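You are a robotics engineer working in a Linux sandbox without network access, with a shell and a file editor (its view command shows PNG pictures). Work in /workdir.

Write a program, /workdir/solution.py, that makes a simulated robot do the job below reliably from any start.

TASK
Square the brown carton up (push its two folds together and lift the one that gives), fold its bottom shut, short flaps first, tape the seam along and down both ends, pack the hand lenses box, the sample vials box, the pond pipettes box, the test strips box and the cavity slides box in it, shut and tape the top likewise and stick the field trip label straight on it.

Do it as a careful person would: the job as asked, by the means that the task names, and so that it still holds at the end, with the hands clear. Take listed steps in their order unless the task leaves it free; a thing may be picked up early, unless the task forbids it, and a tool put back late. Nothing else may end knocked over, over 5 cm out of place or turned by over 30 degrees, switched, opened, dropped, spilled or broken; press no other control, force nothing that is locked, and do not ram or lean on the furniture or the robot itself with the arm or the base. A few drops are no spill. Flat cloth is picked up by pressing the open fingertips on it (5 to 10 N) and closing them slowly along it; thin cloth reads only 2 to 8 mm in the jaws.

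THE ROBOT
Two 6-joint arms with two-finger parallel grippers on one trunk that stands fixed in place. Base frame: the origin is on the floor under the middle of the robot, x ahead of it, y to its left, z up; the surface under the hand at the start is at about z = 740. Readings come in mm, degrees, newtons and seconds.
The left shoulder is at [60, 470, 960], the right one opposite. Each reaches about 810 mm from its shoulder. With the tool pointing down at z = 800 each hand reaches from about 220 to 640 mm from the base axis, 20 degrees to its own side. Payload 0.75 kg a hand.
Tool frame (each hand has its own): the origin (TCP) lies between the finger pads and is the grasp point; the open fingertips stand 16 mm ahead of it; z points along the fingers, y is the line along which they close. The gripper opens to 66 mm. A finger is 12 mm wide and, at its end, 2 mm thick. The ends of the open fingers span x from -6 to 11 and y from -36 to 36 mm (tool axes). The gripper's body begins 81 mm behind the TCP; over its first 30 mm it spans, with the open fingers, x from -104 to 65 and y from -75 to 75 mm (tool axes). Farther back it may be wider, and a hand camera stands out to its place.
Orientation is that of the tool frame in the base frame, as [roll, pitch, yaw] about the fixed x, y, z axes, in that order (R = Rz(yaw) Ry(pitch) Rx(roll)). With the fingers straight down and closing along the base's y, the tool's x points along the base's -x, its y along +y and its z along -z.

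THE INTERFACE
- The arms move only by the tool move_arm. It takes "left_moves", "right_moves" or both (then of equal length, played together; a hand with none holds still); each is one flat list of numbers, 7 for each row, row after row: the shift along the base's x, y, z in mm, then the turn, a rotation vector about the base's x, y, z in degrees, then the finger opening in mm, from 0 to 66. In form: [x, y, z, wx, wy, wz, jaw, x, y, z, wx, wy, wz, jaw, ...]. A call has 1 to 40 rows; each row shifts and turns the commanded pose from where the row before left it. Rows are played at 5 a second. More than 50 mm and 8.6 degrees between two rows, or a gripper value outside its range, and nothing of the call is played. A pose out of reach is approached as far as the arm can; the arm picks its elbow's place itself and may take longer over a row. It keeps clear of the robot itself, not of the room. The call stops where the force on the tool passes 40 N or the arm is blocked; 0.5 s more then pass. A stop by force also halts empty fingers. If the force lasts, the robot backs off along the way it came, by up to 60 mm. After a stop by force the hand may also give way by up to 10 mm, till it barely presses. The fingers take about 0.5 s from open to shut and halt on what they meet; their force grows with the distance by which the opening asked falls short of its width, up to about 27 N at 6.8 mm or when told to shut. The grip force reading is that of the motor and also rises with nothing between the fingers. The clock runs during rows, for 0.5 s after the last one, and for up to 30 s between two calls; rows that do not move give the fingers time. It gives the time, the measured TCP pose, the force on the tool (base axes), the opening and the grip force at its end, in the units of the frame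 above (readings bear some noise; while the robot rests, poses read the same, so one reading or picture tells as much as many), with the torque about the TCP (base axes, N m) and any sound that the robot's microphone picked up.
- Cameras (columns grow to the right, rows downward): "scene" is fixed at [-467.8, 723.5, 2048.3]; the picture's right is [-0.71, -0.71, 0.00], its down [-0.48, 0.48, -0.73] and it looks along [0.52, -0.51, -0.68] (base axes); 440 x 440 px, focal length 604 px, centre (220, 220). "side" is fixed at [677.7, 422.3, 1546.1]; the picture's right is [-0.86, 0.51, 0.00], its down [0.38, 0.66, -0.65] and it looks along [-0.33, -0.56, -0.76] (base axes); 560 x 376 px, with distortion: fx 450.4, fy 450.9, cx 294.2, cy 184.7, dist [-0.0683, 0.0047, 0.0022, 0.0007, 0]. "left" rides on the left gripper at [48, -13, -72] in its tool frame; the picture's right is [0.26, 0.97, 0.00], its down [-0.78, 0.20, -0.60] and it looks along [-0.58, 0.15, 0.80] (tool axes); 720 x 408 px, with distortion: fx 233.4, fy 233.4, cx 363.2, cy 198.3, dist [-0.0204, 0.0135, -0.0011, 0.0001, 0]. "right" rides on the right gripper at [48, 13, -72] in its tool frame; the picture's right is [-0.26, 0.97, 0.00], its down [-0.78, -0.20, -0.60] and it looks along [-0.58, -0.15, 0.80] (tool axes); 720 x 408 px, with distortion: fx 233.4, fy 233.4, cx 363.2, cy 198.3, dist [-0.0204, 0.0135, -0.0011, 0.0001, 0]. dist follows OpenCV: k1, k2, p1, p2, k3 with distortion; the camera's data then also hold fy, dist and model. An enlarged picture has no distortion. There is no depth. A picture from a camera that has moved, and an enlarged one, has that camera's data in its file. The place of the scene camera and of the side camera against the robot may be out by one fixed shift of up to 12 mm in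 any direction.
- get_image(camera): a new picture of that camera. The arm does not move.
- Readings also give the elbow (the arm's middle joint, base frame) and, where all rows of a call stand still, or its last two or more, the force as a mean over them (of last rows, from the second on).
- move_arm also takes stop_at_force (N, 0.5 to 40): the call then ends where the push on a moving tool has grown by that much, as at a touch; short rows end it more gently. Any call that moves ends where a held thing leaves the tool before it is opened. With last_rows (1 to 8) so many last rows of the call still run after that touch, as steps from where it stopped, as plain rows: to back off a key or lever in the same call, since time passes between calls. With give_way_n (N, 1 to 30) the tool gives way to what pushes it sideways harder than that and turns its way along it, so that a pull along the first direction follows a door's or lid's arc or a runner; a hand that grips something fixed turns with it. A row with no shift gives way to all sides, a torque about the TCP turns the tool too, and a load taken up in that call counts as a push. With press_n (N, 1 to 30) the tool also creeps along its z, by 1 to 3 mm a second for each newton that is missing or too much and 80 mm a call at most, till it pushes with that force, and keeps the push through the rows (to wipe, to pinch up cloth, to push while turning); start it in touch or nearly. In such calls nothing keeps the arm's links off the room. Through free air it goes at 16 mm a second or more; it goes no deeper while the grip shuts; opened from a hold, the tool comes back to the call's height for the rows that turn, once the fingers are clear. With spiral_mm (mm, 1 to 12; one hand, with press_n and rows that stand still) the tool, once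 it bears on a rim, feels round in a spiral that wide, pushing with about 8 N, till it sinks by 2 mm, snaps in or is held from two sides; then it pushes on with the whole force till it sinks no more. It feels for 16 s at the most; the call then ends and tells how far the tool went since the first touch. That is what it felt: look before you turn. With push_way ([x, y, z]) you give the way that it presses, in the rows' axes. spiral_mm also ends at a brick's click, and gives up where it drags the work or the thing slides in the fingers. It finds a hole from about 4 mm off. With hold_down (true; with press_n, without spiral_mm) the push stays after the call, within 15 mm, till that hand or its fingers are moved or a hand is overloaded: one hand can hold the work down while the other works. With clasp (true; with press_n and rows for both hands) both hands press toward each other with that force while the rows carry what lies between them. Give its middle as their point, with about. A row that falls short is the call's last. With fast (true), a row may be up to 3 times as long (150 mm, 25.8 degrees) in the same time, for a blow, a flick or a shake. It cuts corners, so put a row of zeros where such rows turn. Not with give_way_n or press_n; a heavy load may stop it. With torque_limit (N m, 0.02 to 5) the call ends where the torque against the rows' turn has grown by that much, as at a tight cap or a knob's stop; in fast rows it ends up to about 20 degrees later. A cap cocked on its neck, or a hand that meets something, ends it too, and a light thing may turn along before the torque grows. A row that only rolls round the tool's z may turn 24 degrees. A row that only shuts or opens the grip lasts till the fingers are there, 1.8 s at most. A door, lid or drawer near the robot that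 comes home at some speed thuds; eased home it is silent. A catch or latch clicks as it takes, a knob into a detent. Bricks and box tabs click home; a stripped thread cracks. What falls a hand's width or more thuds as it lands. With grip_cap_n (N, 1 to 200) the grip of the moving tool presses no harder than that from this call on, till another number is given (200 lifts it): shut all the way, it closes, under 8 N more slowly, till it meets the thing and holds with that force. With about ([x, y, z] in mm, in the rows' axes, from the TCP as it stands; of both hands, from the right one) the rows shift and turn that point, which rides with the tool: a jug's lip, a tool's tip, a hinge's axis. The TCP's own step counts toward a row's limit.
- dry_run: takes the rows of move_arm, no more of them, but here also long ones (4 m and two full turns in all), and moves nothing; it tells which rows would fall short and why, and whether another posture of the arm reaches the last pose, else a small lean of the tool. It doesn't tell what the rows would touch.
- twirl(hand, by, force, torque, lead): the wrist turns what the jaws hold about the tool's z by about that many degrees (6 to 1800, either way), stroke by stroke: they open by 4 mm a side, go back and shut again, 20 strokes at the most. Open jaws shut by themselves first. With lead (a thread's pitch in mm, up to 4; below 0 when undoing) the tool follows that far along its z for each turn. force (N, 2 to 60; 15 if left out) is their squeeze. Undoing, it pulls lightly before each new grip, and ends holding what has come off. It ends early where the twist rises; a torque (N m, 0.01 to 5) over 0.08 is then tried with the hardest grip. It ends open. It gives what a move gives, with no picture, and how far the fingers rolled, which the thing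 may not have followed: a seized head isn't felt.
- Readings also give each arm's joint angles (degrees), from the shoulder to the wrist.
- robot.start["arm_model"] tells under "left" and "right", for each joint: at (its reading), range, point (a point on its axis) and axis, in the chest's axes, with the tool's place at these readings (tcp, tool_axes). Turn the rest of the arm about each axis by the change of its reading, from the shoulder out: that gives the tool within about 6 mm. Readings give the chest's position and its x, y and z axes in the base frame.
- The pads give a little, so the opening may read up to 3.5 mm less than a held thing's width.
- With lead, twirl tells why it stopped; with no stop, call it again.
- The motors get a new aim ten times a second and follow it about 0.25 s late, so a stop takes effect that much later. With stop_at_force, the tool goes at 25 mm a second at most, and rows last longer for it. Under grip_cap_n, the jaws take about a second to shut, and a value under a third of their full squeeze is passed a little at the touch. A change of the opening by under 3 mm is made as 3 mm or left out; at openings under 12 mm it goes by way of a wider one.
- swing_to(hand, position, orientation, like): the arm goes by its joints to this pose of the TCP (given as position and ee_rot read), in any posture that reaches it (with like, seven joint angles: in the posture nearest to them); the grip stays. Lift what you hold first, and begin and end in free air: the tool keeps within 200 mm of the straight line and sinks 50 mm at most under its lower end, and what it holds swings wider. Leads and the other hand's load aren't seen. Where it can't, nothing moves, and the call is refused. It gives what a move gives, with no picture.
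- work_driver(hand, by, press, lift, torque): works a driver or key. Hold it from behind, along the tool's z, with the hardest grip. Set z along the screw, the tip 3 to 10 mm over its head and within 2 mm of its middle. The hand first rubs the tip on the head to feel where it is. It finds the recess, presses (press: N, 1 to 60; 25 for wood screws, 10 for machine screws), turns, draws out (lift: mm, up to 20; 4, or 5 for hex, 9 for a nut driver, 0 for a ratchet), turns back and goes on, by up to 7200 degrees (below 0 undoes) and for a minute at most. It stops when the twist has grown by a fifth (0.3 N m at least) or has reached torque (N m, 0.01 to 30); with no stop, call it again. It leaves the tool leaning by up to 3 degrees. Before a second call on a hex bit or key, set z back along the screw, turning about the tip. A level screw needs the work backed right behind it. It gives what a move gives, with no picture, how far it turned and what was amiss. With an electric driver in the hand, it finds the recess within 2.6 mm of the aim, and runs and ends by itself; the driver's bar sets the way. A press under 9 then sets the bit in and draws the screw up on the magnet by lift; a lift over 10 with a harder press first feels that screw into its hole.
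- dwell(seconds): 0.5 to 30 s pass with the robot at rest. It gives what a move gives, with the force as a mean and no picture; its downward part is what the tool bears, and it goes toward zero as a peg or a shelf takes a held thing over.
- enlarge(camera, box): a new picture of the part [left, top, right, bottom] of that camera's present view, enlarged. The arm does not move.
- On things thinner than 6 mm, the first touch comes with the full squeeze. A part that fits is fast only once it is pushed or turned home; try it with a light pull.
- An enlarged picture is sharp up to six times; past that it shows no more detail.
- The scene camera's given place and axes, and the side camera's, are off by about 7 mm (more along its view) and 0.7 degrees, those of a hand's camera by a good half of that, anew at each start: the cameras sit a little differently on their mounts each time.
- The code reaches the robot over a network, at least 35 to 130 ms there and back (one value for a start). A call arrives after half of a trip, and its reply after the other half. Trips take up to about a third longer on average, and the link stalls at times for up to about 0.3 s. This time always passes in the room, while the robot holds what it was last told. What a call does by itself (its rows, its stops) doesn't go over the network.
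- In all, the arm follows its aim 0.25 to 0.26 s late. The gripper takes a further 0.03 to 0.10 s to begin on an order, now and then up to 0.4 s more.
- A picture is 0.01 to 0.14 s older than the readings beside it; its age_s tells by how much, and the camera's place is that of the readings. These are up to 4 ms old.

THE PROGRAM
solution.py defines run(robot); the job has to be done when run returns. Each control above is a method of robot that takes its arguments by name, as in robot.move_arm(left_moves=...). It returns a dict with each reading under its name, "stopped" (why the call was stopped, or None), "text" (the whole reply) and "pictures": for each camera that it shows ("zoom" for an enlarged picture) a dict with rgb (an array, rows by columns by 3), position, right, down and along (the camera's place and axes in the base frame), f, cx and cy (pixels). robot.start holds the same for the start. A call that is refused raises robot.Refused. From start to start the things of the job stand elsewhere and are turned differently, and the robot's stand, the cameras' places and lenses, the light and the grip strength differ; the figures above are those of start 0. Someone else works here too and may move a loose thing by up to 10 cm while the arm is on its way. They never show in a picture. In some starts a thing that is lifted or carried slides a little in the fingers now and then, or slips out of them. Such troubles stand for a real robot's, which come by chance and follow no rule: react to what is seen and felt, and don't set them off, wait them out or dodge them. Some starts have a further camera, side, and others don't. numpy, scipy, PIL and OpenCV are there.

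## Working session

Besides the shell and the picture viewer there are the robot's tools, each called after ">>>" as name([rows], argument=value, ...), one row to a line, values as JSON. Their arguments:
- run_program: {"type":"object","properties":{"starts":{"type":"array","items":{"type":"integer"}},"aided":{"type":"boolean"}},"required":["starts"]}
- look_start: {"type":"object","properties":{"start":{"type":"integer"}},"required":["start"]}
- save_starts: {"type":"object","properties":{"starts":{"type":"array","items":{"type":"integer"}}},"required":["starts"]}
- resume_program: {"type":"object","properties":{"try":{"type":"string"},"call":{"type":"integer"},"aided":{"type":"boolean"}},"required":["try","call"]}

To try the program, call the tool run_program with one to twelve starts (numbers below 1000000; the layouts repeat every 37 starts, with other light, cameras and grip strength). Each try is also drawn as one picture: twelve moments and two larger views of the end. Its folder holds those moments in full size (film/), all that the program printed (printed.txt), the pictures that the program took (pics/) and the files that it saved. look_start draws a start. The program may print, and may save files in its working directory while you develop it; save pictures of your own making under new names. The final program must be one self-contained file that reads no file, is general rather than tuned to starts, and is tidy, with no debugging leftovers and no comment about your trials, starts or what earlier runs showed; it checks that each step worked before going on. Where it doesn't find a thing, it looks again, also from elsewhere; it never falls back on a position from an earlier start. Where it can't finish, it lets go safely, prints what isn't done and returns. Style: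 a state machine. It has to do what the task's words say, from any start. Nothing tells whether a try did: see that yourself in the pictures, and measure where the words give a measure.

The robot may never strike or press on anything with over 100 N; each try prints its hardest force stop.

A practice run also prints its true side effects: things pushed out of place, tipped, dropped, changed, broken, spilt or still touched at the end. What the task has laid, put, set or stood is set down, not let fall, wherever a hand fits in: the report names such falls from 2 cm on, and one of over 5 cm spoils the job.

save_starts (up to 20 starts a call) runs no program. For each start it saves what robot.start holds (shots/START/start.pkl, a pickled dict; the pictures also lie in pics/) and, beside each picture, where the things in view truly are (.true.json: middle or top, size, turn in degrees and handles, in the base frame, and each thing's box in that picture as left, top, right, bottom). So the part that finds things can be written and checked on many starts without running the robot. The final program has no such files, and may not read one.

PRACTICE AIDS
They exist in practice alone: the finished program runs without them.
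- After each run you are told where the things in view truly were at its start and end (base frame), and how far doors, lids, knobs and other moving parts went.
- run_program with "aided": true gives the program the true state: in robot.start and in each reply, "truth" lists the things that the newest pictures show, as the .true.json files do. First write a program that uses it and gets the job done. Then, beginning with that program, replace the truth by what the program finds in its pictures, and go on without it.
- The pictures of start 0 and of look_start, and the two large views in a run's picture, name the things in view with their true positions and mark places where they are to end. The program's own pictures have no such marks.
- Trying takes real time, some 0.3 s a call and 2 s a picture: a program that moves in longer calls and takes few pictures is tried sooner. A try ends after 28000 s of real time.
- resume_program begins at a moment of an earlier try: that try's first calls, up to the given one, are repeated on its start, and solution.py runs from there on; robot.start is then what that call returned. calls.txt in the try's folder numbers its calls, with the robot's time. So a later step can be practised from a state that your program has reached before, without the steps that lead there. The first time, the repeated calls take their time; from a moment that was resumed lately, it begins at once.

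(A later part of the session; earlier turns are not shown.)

```bash
cd /workdir && cat src/job.py
```

```text
STEPS = ("square the carton up", "fold the bottom shut", "tape the bottom", *(f"pack the {name} box" for name in BOXES),
         "fold the top shut", "tape the top", "stick the label on straight")
MOST_TRIES = 6
FARTHEST_BOX = 610


class Job(Worker):
    """The states of the job; each returns the name of the next one."""

    def __init__(self, rig, eyes):
        super().__init__(rig, eyes)
        self.done, self.tries = set(), collections.Counter()
        self.stances, self.carried, self.packed = ["lying"], {}, {}
        self.hang, self.trim, self.firmer, self.aside = None, np.zeros(3), 0, 0
        self.gun_shift, self.label_plan, self.stuck = np.zeros(3), None, None

    def run(self, state="survey"):
        while state:
            mark(self, state)  # dev
            try:
                state = getattr(self, state)()
            except Trouble as trouble:
                print(f"{state}: {trouble}")
                failed(self, state, trouble)  # dev
                self.tries[state, len(self.done)] += 1
                tired = self.tries[state, len(self.done)] >= MOST_TRIES
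                state = None if state == "give_up" else "give_up" if tired else "take_stock"
        undone = [step for step in STEPS if step not in self.done]
        print("Not done: " + ", ".join(undone) if undone else "The job is done.")

    # After a step that has not worked

    def let_go(self):
        """Puts back what the hands hold and takes them away from the work."""
        for hand in HANDS[::-1]:
            if hand in self.carried:
                self.return_box(hand)
            elif hand == "right" and self.hang is not None:
                self.return_gun()
            elif not (self.label_plan and self.label_plan[0] == hand):
                self.draw_back(hand)
            self.busy.discard(hand)
            if hand == "right":
                with contextlib.suppress(Trouble):
                    self.park(hand)
        self.rig.adrift.update(HANDS)
        self.park(*HANDS)

    def give_up(self):
        self.let_go()

    def take_stock(self):
        """Looks how things stand and picks the state to go on with."""
        self.let_go()
        if self.edge is None:
            return "survey"
        guesses = [self.carton.but(stance=stance) for stance in self.stances]
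        guesses += [guess.opened(angle) for guess in guesses if guess.stance == "lying" for angle in (2.0, 35.0, 82.0)]
        self.find_carton(*guesses, size=560, opening=25.0, flaps=25.0)
        middle = self.carton.pose[:3, 3]
        for hand in HANDS:
            any(self.look_out(hand, T) for T in lookouts(hand, middle))
        self.eyes.glance(middle, 560)
        self.carton = self.eyes.carton(self.carton, opening=25.0, flaps=25.0) or self.carton
        if self.stances[:2] == ["upright", "bottom up"] and self.carton.stance == "upright":
            unturned = self.carton.but(stance="bottom up")
            self.carton = self.carton if "the seam" in self.eyes.bare_places(unturned) else unturned
        self.park(*HANDS)
        self.stances, flaps, end = [self.carton.stance], self.carton.upper, self.carton.end
        for name in list(self.boxes):
            self.find_box(name)
        if self.carton.stance == "lying":
            return "clear_site"
        if self.misplaced():
            return "bring_back"
        if f"tape the {end}" in self.done:
            if end == "bottom":
                return "turn_upright"
            return "lay_label" if self.label_plan else "fetch_label" if self.stuck is None else "check_label"
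        if end == "top" and self.boxes:
            return "splay_flaps"
        if f"fold the {end} shut" in self.done or min(flaps["near"], flaps["far"]) > 35:
            return "hold_flaps"
        if flaps["near"] > 25:
            return "fold_near_flap"
        return "brace_carton" if end == "bottom" else "fold_short_flaps"

    def misplaced(self):
        """Whether the carton stands too far from its site; after several failed steps, less will do."""
        carton, stage = self.carton, len(self.done)
        distance, turn = gap(carton.pose, carton.but(**self.site(carton.stance)).pose)
        slack = 1.0 if sum(count for (_, at), count in self.tries.items() if at == stage) < 3 else 0.45
        shutting = f"tape the {carton.end}" not in self.done and not (carton.end == "top" and self.boxes)
        beyond = shutting and best_posture("left", [holding_down(carton.rim, 12, 0, -12 * Z)])[1] < 1
        return self.tries["bring_back", stage] < 3 and (distance > 35 * slack or turn > 12 * slack or beyond)

    def bring_back(self):
        self.tries["bring_back", len(self.done)] += 1
        self.make_room()
        grip, dip = ((20, 0, 13), 12) if self.carton.end == "top" else ((0, 0, 0), -12)
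        self.carry_carton(self.carton.but(**self.site(self.carton.stance)), grip, (dip, dip), 0)
        return "take_stock"

    # The flat carton

    def survey(self):
        rig, eyes = self.rig, self.eyes
        eyes.seen = []
        for postures in zip(*SURVEY.values()):
            rig.sweep({hand: [vec(*joints)] for hand, joints in zip(SURVEY, postures)}, hold=1)
            eyes.seen += [eyes.look(hand) for hand in HANDS]
        eyes.calibrate_hands()
        self.park(*HANDS)
        middle, flat = vec(400, -150, TABLE), Carton("lying", 0, 0, -90, 2.0)
        self.carton = self.find("carton", lambda: eyes.carton(flat, anywhere=True), middle, 600, fresh=False)
        for name in BOXES:
            self.find_box(name, fresh=False)
        self.gun, self.label = self.find_level("gun", None, fresh=False), self.find_level("label", None, fresh=False)
        mat = self.find("mat", lambda: eyes.mat(self.carton), middle, 600, fresh=False)
        self.edge = mat[0, 3] - 178
        card = panel_blocks(self.carton)
        parts = [("card", card, []), ("mat", moved(MAT_TOP, mat), card), ("white", moved(LABEL_WHITE, self.label), []),
                 ("red", moved(GUN_HANDLE + GUN_HUB, self.gun), moved(GUN_ROLL, self.gun))]
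        parts += [(name, *(moved(blocks, T) for blocks in box_looks(name))) for name, T in self.boxes.items()]
        boxes = np.mean([T[:3, 3] for T in self.boxes.values()], axis=0)
        eyes.calibrate_fixed(parts, [self.carton.pose[:3, 3], self.gun[:3, 3], boxes])
        return "clear_site"

    def site(self, stance):
        """Where both arms can work on the carton, between the table's edge and the label's feeder."""
        x = max(322.0, self.edge + 90)
        feeder = apply(self.label, [(-62, -27, 0), (62, -27, 0)])[:, 0].min()
        if stance == "lying":
            return dict(stance=stance, yaw=-90.0, x=min(x + 25, feeder - 130), y=-195.0)
        if stance == "bottom up":
            return dict(stance=stance, yaw=-90.0, x=x, y=-157 - 0.2 * (x - 322))
        x = max(x, np.clip(feeder - 155, 310 if "tape the top" in self.done else 350, 370))
        return dict(stance=stance, yaw=-91.5, x=x, y=-155 - 0.25 * max(self.edge - 228, 0) if self.boxes else -146.0)

    def clear_site(self):
        """Moves what lies in the way, and the boxes that the standing carton would put out of reach."""
        self.make_room(150)
        for name in self.nearest_first():
            if self.remoteness(name) > FARTHEST_BOX:
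                self.shift_box(name, self.free_places(name), near_will_do=True)
        self.park("left")
        return "stand_bottom_up" if self.carton.opening > 65 else "drag_carton"

    def drag_carton(self):
        """Slides the flat carton to where both hands can get at its folds: with both, if the left one reaches it."""
        rig, goal = self.rig, self.carton.but(opening=2.0, **self.site("lying"))
        for _ in range(4):
            distance, turn = gap(self.carton.foot, goal.foot)
            if distance < 18 and turn < 5 and self.carton.opening < 15:
                return "open_carton"
            feet, places = [blend(self.carton.foot, goal.foot, t) for t in np.linspace(0, 1, 5)], {"left": -60, "right": 195}
            if self.carton.opening > 15 or best_posture("left", [on_flat_carton("left", F, -60) for F in feet])[1] < 8:
                places = {"right": 82}

            def touching(feet, z=0.0, force=0.0):
                return {hand: [on_flat_carton(hand, F, u, z, force) for F in feet] for hand, u in places.items()}

            for hand in places:
                way = touching(feet[:1], 70 + self.carton.slant[2])[hand] + touching(feet)[hand]
                self.begin(hand, way, OPEN if hand == "right" else SHUT)
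            self.confirm_carton()
            rig.move(**touching(feet[:1], 12), step=15)
            rig.move(**touching(feet[:1], force=6), step=2.5, hold=1)
            rig.move(**touching(feet[1:], force=6), step=10, turn=3, hold=1)
            rig.move(**touching(feet[-1:]))
            rig.move(**touching(feet[-1:], 90))
            creased = self.carton.opening > 5
            self.find_carton(goal.opened(2.0 + 6 * creased), opening=15.0 * creased)
        raise Trouble("the flat carton does not follow the hands")

    def open_carton(self):
        """Pushes the two folds together, lifts the one that gives and bends it past square."""
        rig, F = self.rig, self.carton.foot
        left_end, right_end = -LONG / 2, LONG / 2 + SHORT
        ajar = (self.carton.opening - 2.5) * (self.carton.opening > 5)
        tips = {"left": FINGERTIP, "right": FINGERTIP - Y * OPEN / 2}

        def tip(hand):
            return apply(rig.arms[hand].pose, tips[hand])

        def span():
            return np.linalg.norm(tip("left") - tip("right"))

        self.begin("left", [chisel("left", F, left_end - 14, z) for z in (45, 0)], SHUT)
        self.begin("right", [chisel("right", F, right_end + 14, 45)] + [raised_fold(F, a) for a in (0, 45, 90, 135)], OPEN)
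        self.confirm_carton()
        F = self.carton.foot
        rig.move(left=chisel("left", F, left_end - 14, 8), right=chisel("right", F, right_end + 14, 8), step=15)
        rig.move(left=chisel("left", F, left_end - 14, 0, -6 * Z), right=chisel("right", F, right_end + 14, 0, -6 * Z),
                 step=4, hold=1)
        heights = ((1.5, 4.5), (1.0, 4.5), (1.5, 4.0), (1.0, 5.0))[self.tries["open_carton", 0] % 4]
        FL, FR = (shifted(F, Z * (tip(hand)[2] - MAT + height)) for hand, height in zip(HANDS, heights))
        rig.move(left=[chisel("left", FL, left_end - 12, 3), chisel("left", FL, left_end - 6, 0)],
                 right=[raised_fold(FR, ajar + 1, off=12), raised_fold(FR, ajar, off=6)], step=4, hold=1)
        rig.settle(*HANDS, within=0.6)
        rig.move(left=chisel("left", FL, left_end + 1, 0, X * 6), right=raised_fold(FR, ajar, 6, off=-1), step=3, hold=1)
        flat = span()
        rig.move(right=raised_fold(FR, ajar + 8, 8, off=-1), step=5)
        caught = span() > LONG + SHORT - 12
        log("   span", flat, span(), end="")  # dev
        if caught:
            rig.move(left=chisel("left", FL, left_end, 0, X * 20), right=raised_fold(FR, ajar + 12, 20), step=4, hold=1)
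            rig.move(right=[raised_fold(FR, a, 20) for a in (20 + ajar / 2, 28)], step=8, hold=1)
        log("", flat - span(), FL[2, 3] - MAT, FR[2, 3] - MAT)  # dev
        if not (caught and 5 < flat - span() < 24):
            rig.move(left=chisel("left", FL, left_end - 10, 3), right=raised_fold(FR, 15, off=10), step=6)
            raise Trouble("the fold did not give")
        rig.move(left=[chisel("left", FL, left_end, 0, X * 12)] * 4,
                 right=[raised_fold(FR, a, 14) for a in (40, 55, 70, 84)], step=12)
        rig.move(right=raised_fold(FR, 86, 18, 5), step=6)
        self.carton = self.carton.but(opening=85.0, x=F[0, 3], y=F[1, 3])
        rig.move(left=[chisel("left", FL, left_end - 20, 5), chisel("left", FL, left_end - 120, 130)])
        rig.move(right=[raised_fold(FR, a, push, 6) for a, push in ((95, 18), (105, 16), (120, 12), (134, 10))], step=12)
        rig.move(right=[raised_fold(FR, a, off=off) for a, off in ((125, 0), (110, 0), (95, 0), (85, 8), (75, 70))], step=16)
        self.find_carton(self.carton, self.carton.opened(35.0), self.carton.opened(5.0), opening=15.0)
        if self.carton.opening < 65:
            raise Trouble("the carton has sprung back")
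        return "stand_bottom_up"

    def carry_carton(self, end, grip, dips, turn):
        """Clasps the carton by its end walls, turns it about its length and sets it down as `end`."""
        rig, B = self.rig, end.pose

        def stops():
            A, back = self.carton.pose, B @ pose(rot(X, -turn))
            way = [(A, dips[0]), (shifted(A, 12 * Z), dips[0])]
            for t in np.linspace(0, 1, 2 + abs(turn) // 22):
                C = blend(A, back, t) @ pose(rot(X, turn * t))
                lowest = apply(C @ inverse(A), self.carton.corners())[:, 2].min()
                way.append((shifted(C, Z * (MAT + (48 if turn else 14) - lowest)), dips[0] + (dips[1] - dips[0]) * t))
            return way + [(shifted(B, 14 * Z), dips[1])]

        def both(*way, **how):
            return {hand: [clasp(hand, C, grip, dip, **how) for C, dip in way] for hand in HANDS}

        for hand in HANDS:
            near = clasp(hand, shifted(self.carton.pose, 45 * Z), grip, dips[0], off=50)
            self.begin(hand, [near] + both(*stops())[hand], OPEN - 10 - abs(grip[1]) * 0.4)
        self.confirm_carton()
        way = stops()
        rig.move(**both((shifted(way[0][0], 20 * Z), dips[0]), off=20))
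        rig.move(**both(way[0], off=12), hold=1)
        rig.move(**both(way[0], force=12), step=4, hold=1)
        self.stances = list(dict.fromkeys([end.stance, self.carton.stance] + ["lying"] * bool(turn)))
        rig.move(**both(*way[1:], force=12), step=16)
        rig.move(**both((shifted(B, Z), dips[1]), force=12), step=4, hold=1)
        rig.move(**both((shifted(B, Z), dips[1]), off=10), step=5)
        rig.move(**both((shifted(B, 20 * Z), dips[1]), off=20))
        rig.move(**both((shifted(B, 45 * Z), dips[1]), off=55))
        self.find_carton(end)
        self.stances = [end.stance]

    def stand_bottom_up(self):
        self.carry_carton(self.carton.but(opening=90.0, **self.site("bottom up")), (0, 40, 0), (0, -12), -90)
        self.done.add("square the carton up")
        return "take_stock" if "fold the bottom shut" in self.done else "brace_carton"

    def brace_carton(self):
        """Creases one short flap inward, where it keeps the walls square."""
        rig, B, start = self.rig, self.carton.rim, self.carton.upper["left"]
        if start > 15:
            return "fold_short_flaps"
        self.begin("right", [on_flap_top(B, start, 120)] + [on_flap_top(B, a) for a in (start, 55)], OPEN)
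        B = self.confirm_carton()
        rig.move(right=on_flap_top(B, start), step=16, hold=1)
        if rig.grip("right", SHUT, grip_cap_n=FULL_GRIP_N) < 1:
            raise Trouble("the short flap is not in the jaws")
        goal = self.carton.but(**self.site("bottom up"))
< truncated lines 276-649 >
...ndle(lambda G: [lifting_gun(shifted(G, share * shift), 0, lift=z)
                                            for share, z in ((0, 110), (0, 40), (0, 2), (1, 2), (1, 110))], FULL_GRIP_N)
        before, self.gun, self.gun_shift = self.gun, shifted(self.gun, shift), self.gun_shift + shift
        self.rig.move(right=poses[3], step=6, hold=1)
        self.rig.grip("right", 45)
        self.rig.move(right=poses[4])
        self.gun = self.find_level("gun", self.gun)
        self.gun_shift += (self.gun - before)[:3, 3] - shift

    def lift_gun(self, rearward):
        """Lifts the gun about its nose with a light grip, so that it swings in the jaws till it hangs well for taping."""
        def way(G):
            G, back = G @ pose(None, -rearward * X), max(G[0, 3] - 370, 60)
            return [*(lifting_gun(G, 0, lift=z) for z in (110, 40, 2)), *(lifting_gun(G, a, a / 3) for a in range(10, 61, 10)),
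                    lifting_gun(G, 60, 20, 32), *(lifting_gun(G, 60, lean, 110, back) for lean in (24, 32, 40, 48))]

        rig, poses = self.rig, self.take_handle(way, GUN_SWING_N)
        self.hang = vec(14, 0, 0, 0, 0)
        rig.move(right=poses[3:9], step=20, turn=3)
        rig.move(right=poses[9], step=5)
        rig.move(right=poses[10], step=12, turn=2)
        for T in poses[11:]:
            rig.move(right=T, turn=1.5, hold=3)
            self.watch_gun(unsure=True)
            if self.hang[0] > 17:
                break
        rig.grip("right", SHUT, rows=6, grip_cap_n=FULL_GRIP_N)
        self.watch_gun()

    def fetch_gun(self):
        for rearward in (4, 8, 6):
            self.lift_gun(rearward)
            if 12 < self.hang[0] < 33:
                return "tape_left_wall"
            self.return_gun()
        raise Trouble("the gun does not hang well in the jaws")

    def gun_at(self, u, z, rake, push=0.0, way=0.0):
        """The gun with its roller at (u, z), and its push: toward the right, turned down by `way` degrees."""
        B = self.carton.rim
        return shifted(gun_on_seam(B, u, z, rake), self.aside * B[:3, 1]), B[:3, :3] @ rot(Y, way) @ X * (push + self.firmer * (push > 0))

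    def roll(self, *stops, step=8, braced=False):
        """Takes the roller through such stops, and trims the commands that follow by what it misses of the last."""
        rig, B = self.rig, self.carton.rim
        guns = [self.gun_at(*stop) for stop in stops]
        against = [bracing(B, force=np.linalg.norm(force)) for _, force in guns] if braced else None
        rig.move(left=against, right=[carrying_gun(shifted(G, self.trim), self.hold, force) for G, force in guns],
                 step=step, turn=4, hold=1)
        (G, force), roller = guns[-1], apply(self.hold, GUN_ROLLER)
        miss = apply(holding_gun(G, self.hold, force), roller) - apply(rig.right.pose, roller)
        log("   miss", B[:3, :3].T @ miss, B[:3, :3].T @ self.trim, self.firmer, end=" ")  # dev
        trace_gun(self, stops[-1], B)  # dev
        miss -= force * (miss @ force) / max(force @ force, 1e-6)
        if np.linalg.norm(miss) > 22:
            raise Trouble("something holds the tape gun up")
        self.trim = np.clip(self.trim + 0.7 * miss, -14, 14)

    def lay_tape(self, *stops, **how):
        """Rolls to each stop, and presses harder at the last one till the tape is heard to take."""
        self.rig.sounds.clear()
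        DEV["heard"] = 0  # dev
        for stop in stops:
            self.roll(stop, **how)
        while "rip" not in self.rig.sounds and self.firmer < 3:
            self.firmer += 1
            self.roll(stops[-1], **how)
        return "rip" in self.rig.sounds

    def hover(self, *stops, **how):
        """Takes the roller through free air, and trims its place at the last stop."""
        self.firmer = min(self.tries["check_tape", len(self.done)], 2)
        self.roll(*stops, **how)
        self.roll(stops[-1])

    def tape_left_wall(self):
        """Sets the roller on the left wall, rolls it up and sets it on the seam."""
        rig, end, top = self.rig, ROLLER_END, ROLLER_TOP
        self.trim = 25 * self.carton.rim[:3, 1]
        over = [self.gun_at(*stop) for stop in ((190, 55, 62), (0, 70, 55), (-90, 60, 55))]
        rig.move(right=[carrying_gun(shifted(G, self.trim), self.hold, force) for G, force in over], step=24, turn=4)
        self.trim = np.zeros(3)
        self.roll((-end - 25, 25, 64), (-end - 22, -20, 78), step=24)
        self.watch_gun(unsure=True)
        B = self.confirm_carton(flaps=0.0)
        self.hover((-end - 10, -46, 83), step=10)
        if self.carton.end == "bottom":
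            rig.move(left=holding_down(B, 12, 0, vec(-2, 0, -19)))
        self.lay_tape((-end, -46, 83, 6), step=3)
        self.roll((-end, -46, 83, 6))
        self.lay_tape((-end, -26, 81, 6), (-end, -6, 78, 6), step=4)
        self.roll((-end - 3, 0, 78), (-end - 2, top + 6, 77), (-106, top + 9, 76), step=6)
        for self.aside in dict.fromkeys((self.aside, 7, -7, 0)):
            self.hover((-91, top + 8, 75), step=6)
            if self.lay_tape((-90, top, 75, 9, 90), step=4):
                break
        else:
            raise Trouble("the tape does not take on the seam")
        self.watch_gun()
        u, w, z = apply(inverse(self.measure_carton(flaps=0.0)) @ rig.right.pose @ gun_in_hand(*self.hang), GUN_ROLLER)
        log("   roller", u, w, z)  # dev
        if u < -106 or abs(w) > 16 or z > top + 10:
            raise Trouble("the roller does not stand on the seam")
        return "tape_seam"

    def tape_seam(self):
        """Rolls the tape along the seam, while the left hand holds the carton beside it."""
        rig, B = self.rig, self.carton.rim
        rig.move(left=[holding_down(B, 12, 0, -3 * Z), holding_down(B, 12, 20), beside_seam(B, 25), beside_seam(B, 0, 11)],
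                 step=12, hold=1)
        for u, rake, push in ((-65, 67, 10), (-40, 58, 10), (-10, 48, 9.5), (20, 39, 9), (48, 29, 9), (74, 18, 8)):
            self.lay_tape((u, ROLLER_TOP, rake, push, 90))
        rig.move(left=[beside_seam(B, 0, 3), beside_seam(B, 45)])
        return "tape_right_wall"

    def tape_right_wall(self):
        """Rolls the tape to the seam's end and down the right wall, and cuts it there; the left hand backs the carton."""
        rig, end, top = self.rig, ROLLER_END, ROLLER_TOP
        self.begin("left", [bracing(self.carton.rim, off, z) for off, z in ((25, 60), (0, 0))], SHUT)
        self.watch_gun()
        B = self.confirm_carton(flaps=0.0)
        rig.move(left=[bracing(B, 20), bracing(B, 3)], step=15)
        self.lay_tape((97, top, 13, 8, 90), step=5)
        self.hover((100, top + 3, 12), (end + 2, top + 2, 12), (end + 9, top - 4, 12), step=6)
        self.roll((end + 8, -15, 13), step=6)
        self.lay_tape((end, -29, 16, 7, 180), step=3, braced=True)
        self.lay_tape((end, -51, 24, 7, 180), step=4, braced=True)
        for stop in ((end, -52, 40, 6, 180), (end, -54, 54, 4.5, 180), (end + 2, -54, 62, 4, 180)):
            self.roll(stop, braced=True)
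        rig.move(left=bracing(B, 8), right=carrying_gun(gun_on_seam(B, end + 12, -52, 60), self.hold, 0 * Z), step=5)
        rig.move(left=[bracing(B, 20), bracing(B, 30, 60)], step=15, turn=4,
                 right=[carrying_gun(gun_on_seam(B, *stop), self.hold, 0 * Z) for stop in ((end + 30, -50, 60), (end + 60, 20, 70))])
        self.busy.clear()
        return "put_gun_back"

    def return_gun(self):
        """Takes the gun away from the carton and lays it where it was, if it is still in the jaws."""
        rig, G = self.rig, self.gun
        lean = max(self.hang[0] + 20, 20)
        first = 90 + self.hang[0] - lean

        def lowering(angle, lift=0.0):
            T = lifting_gun(G, angle, lean * angle / first, lift)
            return shifted(T, -self.hang[3] * rot(G[:3, 1], angle) @ G[:3, 0])

        if clearance(apply(rig.right.goal @ self.hold, GUN_SKIN), self.things("gun")) < 25:
            with contextlib.suppress(Trouble):
                rig.move(right=shifted(rig.right.goal, 70 * Z), step=12)
        if abs(rig.right.width - 22) < 4:
            self.begin("right", [lowering(first, 70), lowering(first), lowering(0)], without=["gun"])
            rig.move(right=lowering(first, 14), step=16)
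            rig.move(right=[lowering(a, 4) for a in np.linspace(first, 0, 8)], step=14, hold=1)
            rig.settle("right", tries=1, within=3.0)
            rig.grip("right", 45)
            rig.move(right=lowering(0, 110))
        self.hang = None
        self.load.pop("right", None)

    def put_gun_back(self):
        self.return_gun()
        self.gun = self.find_level("gun", self.gun)
        return "check_tape"

    def check_tape(self):
        """Looks at both end walls and at the seam between them."""
        self.park("left")
        self.eyes.seen = []
        for hand in HANDS:
            self.begin(hand, [facing_end_wall(hand, self.carton.rim)], OPEN)
            self.eyes.glance(self.carton.rim[:3, 3], 360, keep=True)
        self.carton = self.eyes.carton(self.carton, flaps=0.0, doubt=5.0) or self.carton
        bare = self.eyes.bare_places(self.carton)
        if bare:
            raise Trouble("there is no tape on " + ", ".join(bare))
        self.done.add(f"tape the {self.carton.end}")
        return "turn_upright" if self.carton.end == "bottom" else "fetch_label"

    # The label

    def plan_label(self):
        """A hand, a grip and a side of the seam that serve at the feeder and on the carton."""
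        B, fingers = self.carton.rim, hand_skin(LABEL_JAW)
        at_feeder, at_carton = self.things("label"), self.things()
        for grip in label_grips():
            taking = [round_label(self.label, grip, 45), round_label(self.label, grip), holding_label(self.label, grip, 85, 45)]
            if min(clearance(apply(T, fingers), at_feeder) for T in taking) < 3:
                continue
            for hand, w in itertools.product(HANDS[::-1], (34, -34)):
                L = label_place(B, hand, w)
                laying = [holding_label(L, grip, 100), holding_label(L, grip), holding_label(L, grip, 40, 50)]
                pressing = [on_label(OTHER[hand], L, y, z) for y, z in ((90, 60), (-6, 0))]
                if (min(best_posture(*way)[1] for way in ((hand, taking), (hand, laying), (OTHER[hand], pressing))) > 3
                        and clearance(apply(laying[1], HAND_SKIN), at_carton) > 5):
                    return hand, grip, w
        raise Trouble("no hand can take the label")

    def fetch_label(self):
        """Pinches the end of the label that stands out from the feeder, and peels the label off."""
        rig = self.rig
        self.park(*HANDS)
        self.label = before = self.find_level("label", self.label)
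        hand, grip, w = self.plan_label()
        log("   label plan", hand, w, grip[0], grip[1][:3, 2] * 10)  # dev
        self.begin(hand, [round_label(before, grip, back) for back in (45, 0)], LABEL_JAW)
        self.busy.add(hand)
        self.label = L = self.find_level("label", before)
        if gap(before, L)[0] > 14:
            raise Trouble("the label is not where it was")
        rig.move(**{hand: [round_label(L, grip, back) for back in (20, 0)]}, step=8, hold=1)
        rig.settle(hand)
        rig.move(**{hand: holding_label(L, grip, 2)}, jaw={hand: 14}, step=4, hold=1)
        rig.grip(hand, SHUT, grip_cap_n=FULL_GRIP_N)
        peek_label(self, hand)  # dev
        rig.move(**{hand: [holding_label(L, grip, *at) for at in ((15, 2), (45, 20), (85, 45))]}, step=8)
        self.eyes.glance(L[:3, 3], 300)
        if self.eyes.label_at(L) is not None:
            raise Trouble("the label is still on the feeder")
        self.label_plan, self.load[hand] = (hand, grip, w), apply(inverse(grip[1]), skin(-LABEL_HALF - 12 * Z, LABEL_HALF))
        return "lay_label"

    def lay_label(self):
        """Lays the label on the carton, far end first."""
        rig, (hand, grip, w) = self.rig, self.label_plan
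        L, other = label_place(self.carton.rim, hand, w), OTHER[hand]
        self.busy.add(hand)
        self.begin(hand, [holding_label(L, grip, height) for height in (100, 0)])
        self.begin(other, [on_label(other, L, y, z) for y, z in ((90, 60), (-6, 0))], SHUT)
        L = label_place(self.confirm_carton(flaps=0.0), hand, w)
        pinch = self.find("label", lambda: self.eyes.label_in_hand(hand, grip[1]), rig.arms[hand].pose[:3, 3], 260)
        grip = grip[0], pinch
        self.begin(other, [on_label(other, L, y, z) for y, z in ((90, 60), (-6, 0))], SHUT)
        rig.move(**{hand: holding_label(L, grip, 75)}, step=10, hold=1)
        rig.settle(hand)
        rig.move(**{hand: [holding_label(L, grip, height) for height in (60, 45, 30, 15, 3)]}, step=4, hold=1)
        self.label_plan = hand, grip, w
        peek_label(self, hand)  # dev
        return "press_label"

    def dab(self, hand, L, places):
        for y in places:
            self.rig.move(**{hand: [self.rig.arms[hand].goal if y == places[0] else on_label(hand, L, y + 8, 10),
                                    on_label(hand, L, y, 10)]}, step=12)
            self.rig.move(**{hand: on_label(hand, L, y, force=8)}, step=5, hold=2)

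    def press_label(self):
        """The other hand presses the label on and holds it while the fingers come free; they then press their end on."""
        rig, (hand, grip, w) = self.rig, self.label_plan
        L, other = label_place(self.carton.rim, hand, w), OTHER[hand]
        self.label_plan, self.stuck = None, inverse(self.carton.rim) @ L
        del self.load[hand]
        self.dab(other, L, (42, 26, 10, -5))
        rig.grip(hand, 12)
        rig.move(**{hand: [holding_label(L, grip, 1, back) for back in (8, 36)]}, step=3, hold=1)
        rig.move(**{hand: holding_label(L, grip, 40, 50)}, step=8)
        peek_label(self, hand)  # dev
        rig.move(**{other: [on_label(other, L, -5, 10), on_label(other, L, 60, 60)]}, step=12)
        self.busy.clear()
        self.park(other)
        self.begin(hand, [on_label(hand, L, -10, z) for z in (50, 0)], SHUT)
        self.dab(hand, L, (-10, -26, -42))
        rig.move(**{hand: [on_label(hand, L, -42, z) for z in (10, 60)]}, step=12)
        return "check_label"

    def check_label(self):
        self.park(*HANDS)
        B = self.measure_carton(flaps=0.0)
        L = self.find("label", lambda: self.eyes.label_at(B @ self.stuck), B[:3, 3], 300)
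        log("   label on carton", apply(inverse(B), L[:3, 3]), wrap(yaw_of(L) - yaw_of(B), 90))  # dev
        if abs(wrap(yaw_of(L) - yaw_of(B), 90)) < 5:
            self.done.add("stick the label on straight")
        return "tidy_up"

    def tidy_up(self):
        """Slides the gun back to its place, if it had to make way."""
        if np.linalg.norm(self.gun_shift) > 20:
            self.slide_gun(-self.gun_shift)
            self.park("right")
        if np.linalg.norm(self.gun_shift) > 25:
            raise Trouble("the gun is not back in its place")
```

```bash
cd /workdir && sed -n 272,470p src/job.py
```

```text
        rig.move(right=on_flap_top(B, start), step=16, hold=1)
        if rig.grip("right", SHUT, grip_cap_n=FULL_GRIP_N) < 1:
            raise Trouble("the short flap is not in the jaws")
        goal = self.carton.but(**self.site("bottom up"))
        G = goal.rim @ pose(None, -X * LONG / 2) @ pose(rot(Z, -6)) @ pose(None, X * LONG / 2)
        rig.move(right=[on_flap_top(blend(B, G, a / 55), a) for a in (10, 20, 30, 40, 48, 55, 55)], step=12, hold=1)
        rig.move(right=[on_flap_top(G, a) for a in (45, 35, 26)], step=12, hold=1)
        rig.grip("right", 24)
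        rig.move(right=on_flap_top(G, 26, 120))
        self.find_carton(goal.folded(left=26))
        return "fold_short_flaps"

    def turn_upright(self):
        self.park(*HANDS)
        self.make_room()
        self.carry_carton(self.carton.but(**self.site("upright")), (14, 0, 13), (-12, 12), 180)
        return "splay_flaps"

    def splay_flaps(self):
        """Bends the top flaps outward, two at a time, so that the hand fits between them."""
        rig = self.rig
        for sides, farthest in ((("left", "right"), (56, 70)), (("near", "far"), (80, 92))):
            if max(self.carton.upper[side] for side in sides) < -18:
                continue

            def both(angles, lift=0.0, force=0.0):
                return {hand: [in_flap(self.carton.rim, side, min(a, most), force * (a > 0), lift) for a in angles]
                        for hand, side, most in zip(HANDS, sides, farthest)}

            arc = np.linspace(-28, max(farthest), 11)
            for hand in HANDS:
                self.begin(hand, both([-28], 60)[hand] + both(arc)[hand], SHUT)
            self.confirm_carton()
            rig.move(**both(arc, force=3), step=12, hold=2)
            rig.move(**both([60, 45, 30]), step=15)
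            rig.move(**both([20], 70))
            self.find_carton(self.carton.folded(**{side: -0.6 * (most - 12) for side, most in zip(sides, farthest)}), flaps=15.0)
        if max(self.carton.upper.values()) > -12:
            raise Trouble("a top flap still stands in the way")
        return "pack_boxes"

    # The boxes

    def work_zone(self, beyond=80):
        """Where the carton, and the hands that clasp it, come low over the table."""
        x = self.site("bottom up")["x"]
        return [block(HERE, (x - 90, -385, TABLE - 20), (x + beyond, 135, TABLE + 80)),
                block(HERE, (x - 45, -465, TABLE - 20), (x + 50, 165, TABLE + 80))]

    def make_room(self, beyond=80):
        """Takes the boxes and the gun out of the work zone."""
        zone = self.work_zone(beyond)
        self.clear(zone)
        aside = next(y for y in itertools.count(0, 5) if clearance(apply(self.gun, GUN_SKIN) - y * Y, zone) > -5)
        if aside:
            self.slide_gun(-(aside + 15) * Y)

    def has_room(self, hand, name, tool, room):
        """Whether the open hand gets down to this pose, between the things round a box."""
        others, fingers = self.things(name)[1:], hand_skin(OPEN)
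        return (best_posture(hand, [shifted(tool, 60 * Z), tool])[1] > 3 and apply(tool, fingers)[:, 2].min() > TABLE + 2
                and all(clearance(apply(shifted(tool, z * Z), fingers), others) > room for z in (0, 20, 40, 60)))

    def plan_carry(self, hand, name, T, places, packing=False):
        """A grip that serves on the box at T and at one of the places, or None."""
        for grab, held in box_grips(BOXES[name], packing):
            if self.has_room(hand, name, T @ grab, 3):
                for place in places:
                    if (place @ held)[0, 0] < 0 if packing else self.has_room(hand, name, place @ held, 6):
                        return grab, held, place
        return None

    def holds_box(self, hand, name):
        return abs(self.rig.arms[hand].width - BOXES[name][1] + 1) < 5

    def check_held(self, hand):
        name = self.carried[hand][0]
        if not self.holds_box(hand, name):
            raise Trouble(f"the {name} box has left the jaws")

    def take_box(self, hand, name, grab, held):
        rig, size, before = self.rig, BOXES[name], self.boxes[name]
        self.begin(hand, [shifted(before @ grab, 60 * Z), before @ grab], OPEN)
        self.busy.add(hand)
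        self.find_box(name)
        distance, turn = gap(before, self.boxes[name])
        if distance > 14 or turn > 10:
            raise Trouble(f"the {name} box is not where it was")
        pick = self.boxes[name] @ grab
        rig.move(**{hand: shifted(pick, 22 * Z)}, step=20)
        rig.settle(hand, tries=1, within=2.0)
        peek_box(self, hand, name, pick)  # dev
        rig.move(**{hand: pick}, step=10, hold=1)
        rig.settle(hand, tries=1, within=4.0)
        log("   pick", name, rig.arms[hand].pose[:3, 3] - pick[:3, 3])  # dev
        peek_box(self, hand, name, pick)  # dev
        if rig.arms[hand].pose[2, 3] > pick[2, 3] + 9:
            raise Trouble(f"the fingers have landed on the {name} box")
        rig.grip(hand, SHUT, rows=6, grip_cap_n=BOX_GRIP_N)
        if not self.holds_box(hand, name):
            raise Trouble(f"the {name} box is not in the jaws")
        self.carried[hand], self.load[hand] = (name, held), apply(inverse(held), skin(-size / 2, size / 2))
        rig.move(**{hand: [shifted(pick, 12 * Z), shifted(pick, 60 * Z)]}, step=15, hold=1)
        self.check_held(hand)

    def set_box(self, hand, place, over=60.0):
        """Sets the carried box down at a place, coming from so high over it."""
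        rig, (name, held) = self.rig, self.carried[hand]
        self.begin(hand, [shifted(place @ held, over * Z), place @ held], without=[name])
        self.check_held(hand)
        seen = self.eyes.box_in_hand(hand, name, held)
        if seen is not None and gap(seen, held)[0] > 4:
            held = seen
            self.carried[hand] = name, held
        put = place @ held
        rig.move(**{hand: [shifted(put, over * Z), shifted(put, 40 * Z)]}, step=20, hold=1)
        rig.settle(hand, tries=1, within=1.5)
        rig.move(**{hand: put}, step=8, hold=1)
        if rig.arms[hand].pose[2, 3] > put[2, 3] + 3:
            rig.settle(hand, tries=1)
        log("   put", name, rig.arms[hand].pose[:3, 3] - put[:3, 3])  # dev
        if rig.arms[hand].pose[2, 3] > put[2, 3] + 9:
            raise Trouble(f"something is in the way of the {name} box")
        rig.grip(hand, min(BOXES[name][1] + 8, OPEN), grip_cap_n=FULL_GRIP_N)
        self.boxes[name] = place
        del self.carried[hand], self.load[hand]
        rig.move(**{hand: [shifted(put, 25 * Z), shifted(put, over * Z)]}, step=20)
        self.busy.discard(hand)

    def return_box(self, hand):
        """Puts the carried box down, if it is still in the jaws: where it was taken, or else at a free place."""
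        arm, (name, held) = self.rig.arms[hand], self.carried[hand]
        free = (T for T in self.free_places(name, hand) if self.has_room(hand, name, T @ held, 6))
        for place in itertools.chain([self.boxes[name]], itertools.islice(free, 0, 9, 3)):
            with contextlib.suppress(Trouble):
                self.rig.move(**{hand: shifted(arm.goal, Z * np.clip(TABLE + 170 - arm.goal[2, 3], 10, 130))}, step=15)
            with contextlib.suppress(Trouble):
                self.set_box(hand, place)
            if hand not in self.carried or not self.holds_box(hand, name):
                self.carried.pop(hand, None)
                self.load.pop(hand, None)
                return
        raise Trouble(f"the {name} box cannot be set down")

    def remoteness(self, name):
        return np.linalg.norm(self.boxes[name][:2, 3] - SHOULDER["left"][:2])

    def nearest_first(self):
        return sorted(self.boxes, key=self.remoteness)

    def free_places(self, name, hand="left"):
        """Places for a box on the left, within reach of this hand and clear of the other things."""
        size, others, zone = BOXES[name], self.things(name)[1:], self.work_zone()
        rows = range(190, 431, 40) if hand == "left" else range(110, 0, -30)
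        spots = [vec(x, y, TABLE + size[2] / 2) for y in rows for x in np.arange(self.edge + 65, 521, 40)]
        places = [pose(rot(Z, bearing("left", at) + turn), at) for turn in (0, 60, 120) for at in spots]
        top = skin(-size / 2 + size[2] * Z, size / 2)
        return [T @ pose(rot(Z, turn)) for T in places for turn in (0, 180)
                if clearance(apply(T, top), others) > 35 and (hand == "right" or clearance(apply(T, top), zone) > 6)]

    def pull_box(self, name):
        """Draws a box that no grip reaches toward the left arm, with the fingertips on its top."""
        T, size, others = self.boxes[name], BOXES[name], self.things(name)[1:]
        sides = apply(T, skin(-size / 2, size / 2, 15.0))
        for way, shift in box_pulls(T, size):
            lane = np.vstack([sides + share * shift for share in np.linspace(0.15, 1, 6)])
            if (clearance(lane, others) > 6 and lane[:, 0].min() > self.edge + 10 and best_posture("left", way)[1] > 0
                    and min(clearance(apply(P, hand_skin(SHUT)), others) for P in way) > 2):
                self.park("right")
                self.begin("left", way, SHUT)
                self.rig.move(left=way[1:3], step=6, hold=1)
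                self.rig.move(left=way[3:], step=8)
                self.boxes[name] = shifted(T, 0.8 * shift)
                self.find_box(name)
                return True
        return False

    def shift_box(self, name, places, near_will_do=False):
        """Carries a box to one of the places, if need be by way of another one or after drawing it nearer."""
        ways = [(hand, places) for hand in HANDS] + [(hand, self.free_places(name, hand)) for hand in HANDS]
        for _ in range(4):
            plans = ((way, self.plan_carry(way[0], name, self.boxes[name], way[1])) for way in ways)
            (hand, goals), plan = next((found for found in plans if found[1]), (ways[0], None))
            if plan:
                grab, held, place = plan
                self.park(OTHER[hand])
                self.take_box(hand, name, grab, held)
                self.set_box(hand, place)
                self.find_box(name)
                if goals is places:
                    return
            elif near_will_do and self.remoteness(name) <= FARTHEST_BOX:
                return
            elif not self.pull_box(name):
                break
        raise Trouble(f"no hand gets at the {name} box")

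    def clear(self, zone, but=None):
        """Moves the boxes that lie in a zone to free places."""
```

```bash
cd /workdir && sed -n 470,655p src/job.py
```

```text
        """Moves the boxes that lie in a zone to free places."""
        for name in self.nearest_first():
            if name != but and clearance(apply(self.boxes[name], skin(-BOXES[name] / 2, BOXES[name] / 2)), zone) < 0:
                self.shift_box(name, self.free_places(name))

    def pack_boxes(self):
        """Packs one box; the left hand first brings it to where the right one can take it upright."""
        name = next((name for name in BOXES if name in self.boxes), None)
        if name is None:
            self.park(*HANDS)
            return "fold_short_flaps"

        def plan(T):
            places = [packed(self.carton.rim, name) @ pose(rot(Z, turn)) for turn in (0, 180)]
            return self.plan_carry("right", name, T, places, packing=True)

        if not plan(self.boxes[name]):
            relay = vec(max(self.edge + 42, 270), 70, TABLE + BOXES[name][2] / 2)
            self.clear([block(pose(None, relay), (-58, -70, -30), (58, 70, 30))], but=name)
            spots = [pose(rot(Z, yaw), relay + (x, y, 0)) for x, y in ((0, 0), (0, -8), (0, 10), (-10, 0)) for yaw in (85, 110, 60)]
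            self.shift_box(name, [T @ pose(rot(Z, turn)) for T in spots if plan(T) for turn in (0, 180)])
        if not plan(self.boxes[name]):
            raise Trouble(f"the right hand cannot take the {name} box")
        grab, held, place = plan(self.boxes[name])
        self.park("left")
        self.take_box("right", name, grab, held)
        place = inverse(self.carton.rim) @ place
        self.set_box("right", self.confirm_carton() @ place, 125.0)
        self.measure_carton()
        if not self.eyes.box_shows(name, self.boxes[name]):
            raise Trouble(f"the {name} box does not show in the carton")
        self.packed[name] = self.boxes.pop(name)
        self.done.add(f"pack the {name} box")
        peek(self)  # dev
        return "pack_boxes"

    # Shutting the upper end

    def fold_short_flaps(self):
        """Folds both short flaps in, and leaves the right fingers standing between their edges to hold them."""
        if self.misplaced():
            return "bring_back"
        rig, flaps = self.rig, self.carton.upper
        left, right = flaps["left"], flaps["right"]
        w, shares = np.interp(flaps["far"], [-45, 0], [33, 19]), np.linspace(0, 1, 10)

        def arcs(B):
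            return ([on_left_flap(B, a, force=np.interp(a - left, [0, 20], [0, 5])) for a in left + shares * (93 - left)],
                    [on_right_flap(B, a, w, force=np.interp(a - right, [0, 20], [0, 4.5])) for a in right + shares * (93 - right)])

        B = self.carton.rim
        lefts, rights = arcs(B)
        self.begin("left", [on_left_flap(B, left, 45)] + lefts, 30.0)
        self.begin("right", [shifted(on_right_flap(B, right, w, 14), 50 * Z)] + rights + [wedge(B, OPEN / 2, -36, w=w)], OPEN)
        B = self.confirm_carton()
        lefts, rights = arcs(B)
        rig.move(left=on_left_flap(B, left, 6), right=on_right_flap(B, right, w, 6), step=15, hold=1)
        rig.settle(*HANDS)
        rig.move(left=lefts, right=rights, step=9, hold=1)
        B = self.measure_carton(self.carton.folded(left=100, right=100))
        rig.move(right=[wedge(B, u, z, -5 * Z, w) for u, z in ((42, -16), (31, -24), (31, -35))], step=5, hold=1)
        depth = apply(inverse(B) @ rig.right.pose, FINGERTIP)[2]
        log("   tip", apply(inverse(B) @ rig.right.pose, FINGERTIP))  # dev
        if depth > -22:
            raise Trouble("the short flaps do not go down")
        B = self.measure_carton()
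        rig.move(right=wedge(B, OPEN / 2, -31, -4 * Z, w), step=4, hold=1)
        self.exits["right"] = [(54, [wedge(B, OPEN / 2, z, w=w) for z in (-20, 100)])]
        rig.move(left=[on_left_flap(B, 85, 10), shifted(on_left_flap(B, 60, 50), 40 * Z)], step=15)
        self.measure_carton()
        self.busy.add("right")
        return "fold_near_flap"

    def pinch_long_flap(self, hand, angle):
        B = self.carton.rim
        self.begin(hand, [on_long_flap(hand, B, angle, 150, 65)] + [on_long_flap(hand, B, a) for a in (angle, 30, 78)], 44.0)
        self.rig.move(**{hand: [on_long_flap(hand, B, angle, 125), on_long_flap(hand, B, angle)]}, step=20, hold=1)
        self.rig.settle(hand, tries=1, within=1.5)
        width = self.rig.grip(hand, SHUT, grip_cap_n=FULL_GRIP_N)
        log("   pinch", hand, width)  # dev
        if width < 1:
            raise Trouble("the long flap is not in the jaws")
        self.exits[hand] = [(SHUT, [on_long_flap(hand, B, a) for a in (68, 58, 48)]),
                            (24, [on_long_flap(hand, B, 48, 130), shifted(on_long_flap(hand, B, 48, 150), 40 * Z)])]

    def fold_near_flap(self):
        """Folds the near long flap over the short ones: by its edge where the hand has room, else by a push."""
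        rig, B, near = self.rig, self.carton.rim, self.carton.upper["near"]
        w, wedged = np.interp(self.carton.upper["far"], [-45, 0], [36, 24]), "right" in self.busy
        if clearance(apply(on_long_flap("left", B, near), hand_skin(44)), FIXTURES) > 1:
            self.pinch_long_flap("left", near)
            arc = [on_long_flap("left", B, a) for a in np.linspace(near, 78, 8)[1:]]
        else:
            arc = [on_near_flap(B, a, force=np.interp(a - near, [0, 20], [0, 4.5])) for a in np.linspace(near, 90, 11)]
            self.begin("left", [shifted(on_near_flap(B, near, 22), 60 * Z)] + arc, SHUT)
            rig.move(left=on_near_flap(B, near, 14), step=20)
        if wedged:
            rig.move(right=wedge(B, OPEN / 2, -29, -4 * Z, w, 12), step=4, turn=2)
        rig.move(left=arc, step=8, hold=1)
        self.carton = self.carton.folded(near=78, left=88, right=88)
        peek(self)  # dev
        if wedged:
            rig.move(right=wedge(B, OPEN / 2, -20, w=w), jaw={"right": 54}, step=3)
            self.exits["right"] = [(54, wedge(B, OPEN / 2, 100, w=w))]
            self.leave("right")
        self.busy.clear()
        self.measure_carton(flaps=25.0)
        if self.carton.upper["near"] < 50:
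            raise Trouble("the near flap does not lie over the short ones")
        return "fold_far_flap"

    def fold_far_flap(self):
        rig, B, far = self.rig, self.carton.rim, self.carton.upper["far"]
        self.pinch_long_flap("right", far)
        rig.move(right=[on_long_flap("right", B, a) for a in np.linspace(far, 78, 11)[1:]], step=10, hold=1)
        if "left" in self.exits:
            self.leave("left")
        else:
            rig.move(left=shifted(rig.left.pose, 70 * Z), step=15)
        self.carton = self.carton.folded(near=45, far=45)
        self.begin("left", [holding_down(B, 12, z) for z in (65, 0)], SHUT)
        rig.move(left=holding_down(B, 12, 12, -4 * Z), step=10)
        del self.exits["right"]
        rig.grip("right", 10)
        rig.move(right=on_long_flap("right", B, 78, 150), step=10)
        rig.move(left=holding_down(B, 12, 0, -12 * Z), right=shifted(on_long_flap("right", B, 78, 170), 90 * Z), step=20, hold=1)
        return "check_flaps"

    def hold_flaps(self):
        """Presses both long flaps down where they have sprung up."""
        B = self.carton.rim
        self.begin("left", [holding_down(B, 24, z) for z in (60, 25)], SHUT)
        B = self.confirm_carton(flaps=0.0)
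        self.rig.move(left=[holding_down(B, 24, 25), holding_down(B, 12, 10), holding_down(B, 12, 0, -12 * Z)], step=10, hold=1)
        return "check_flaps"

    def check_flaps(self):
        self.busy.add("left")
        B = self.measure_carton(self.carton.with_flaps((90, 90, 90, 90)), flaps=25.0)
        proud = self.rig.left.pose[2, 3] - holding_down(B, 12)[2, 3]
        log("   proud", proud)  # dev
        if proud > 8 or self.carton.upper["far"] < 65:
            self.done.discard(f"fold the {self.carton.end} shut")
            raise Trouble("the flaps do not lie flat")
        self.carton = self.carton.with_flaps((90, 90, 90, 90))
        self.done.add(f"fold the {self.carton.end} shut")
        return "fetch_gun"

    # The tape

    @property
    def hold(self):
        """The gun's pose in the right tool frame, but for its play between the pads."""
        return gun_in_hand(*(self.hang * (1, 0, 1, 1, 1)))

    def watch_gun(self, unsure=False):
        if abs(self.rig.right.width - 22) > 4:
            raise Trouble("the gun has left the jaws")
        hang = self.eyes.gun_in_hand(self.hang, unsure)
        if hang is not None:
            self.hang, self.load["right"] = hang, apply(gun_in_hand(*hang), GUN_SKIN)
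        elif unsure:
            raise Trouble("the gun does not show in the jaws")

    def take_handle(self, way, force):
        """Grips the handle of the lying gun; `way` gives the hand's poses from the gun's, the first three leading there."""
        rig = self.rig
        self.begin("right", way(self.gun), 45.0)
        self.gun = self.find_level("gun", self.gun)
        poses = way(self.gun)
        self.begin("right", poses, 45.0)
        rig.move(right=poses[1:3], step=20, hold=1)
        rig.settle("right", tries=1, within=2.0)
        if abs(rig.grip("right", SHUT, rows=6, grip_cap_n=force) - 22) > 3:
            raise Trouble("the gun's handle is not in the jaws")
        return poses

    def slide_gun(self, shift):
        """Slides the lying gun by its handle, and keeps count of how far it is from its place."""
        poses = self.take_handle(lambda G: [lifting_gun(shifted(G, share * shift), 0, lift=z)
                                            for share, z in ((0, 110), (0, 40), (0, 2), (1, 2), (1, 110))], FULL_GRIP_N)
        before, self.gun, self.gun_shift = self.gun, shifted(self.gun, shift), self.gun_shift + shift
        self.rig.move(right=poses[3], step=6, hold=1)
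        self.rig.grip("right", 45)
        self.rig.move(right=poses[4])
        self.gun = self.find_level("gun", self.gun)
```

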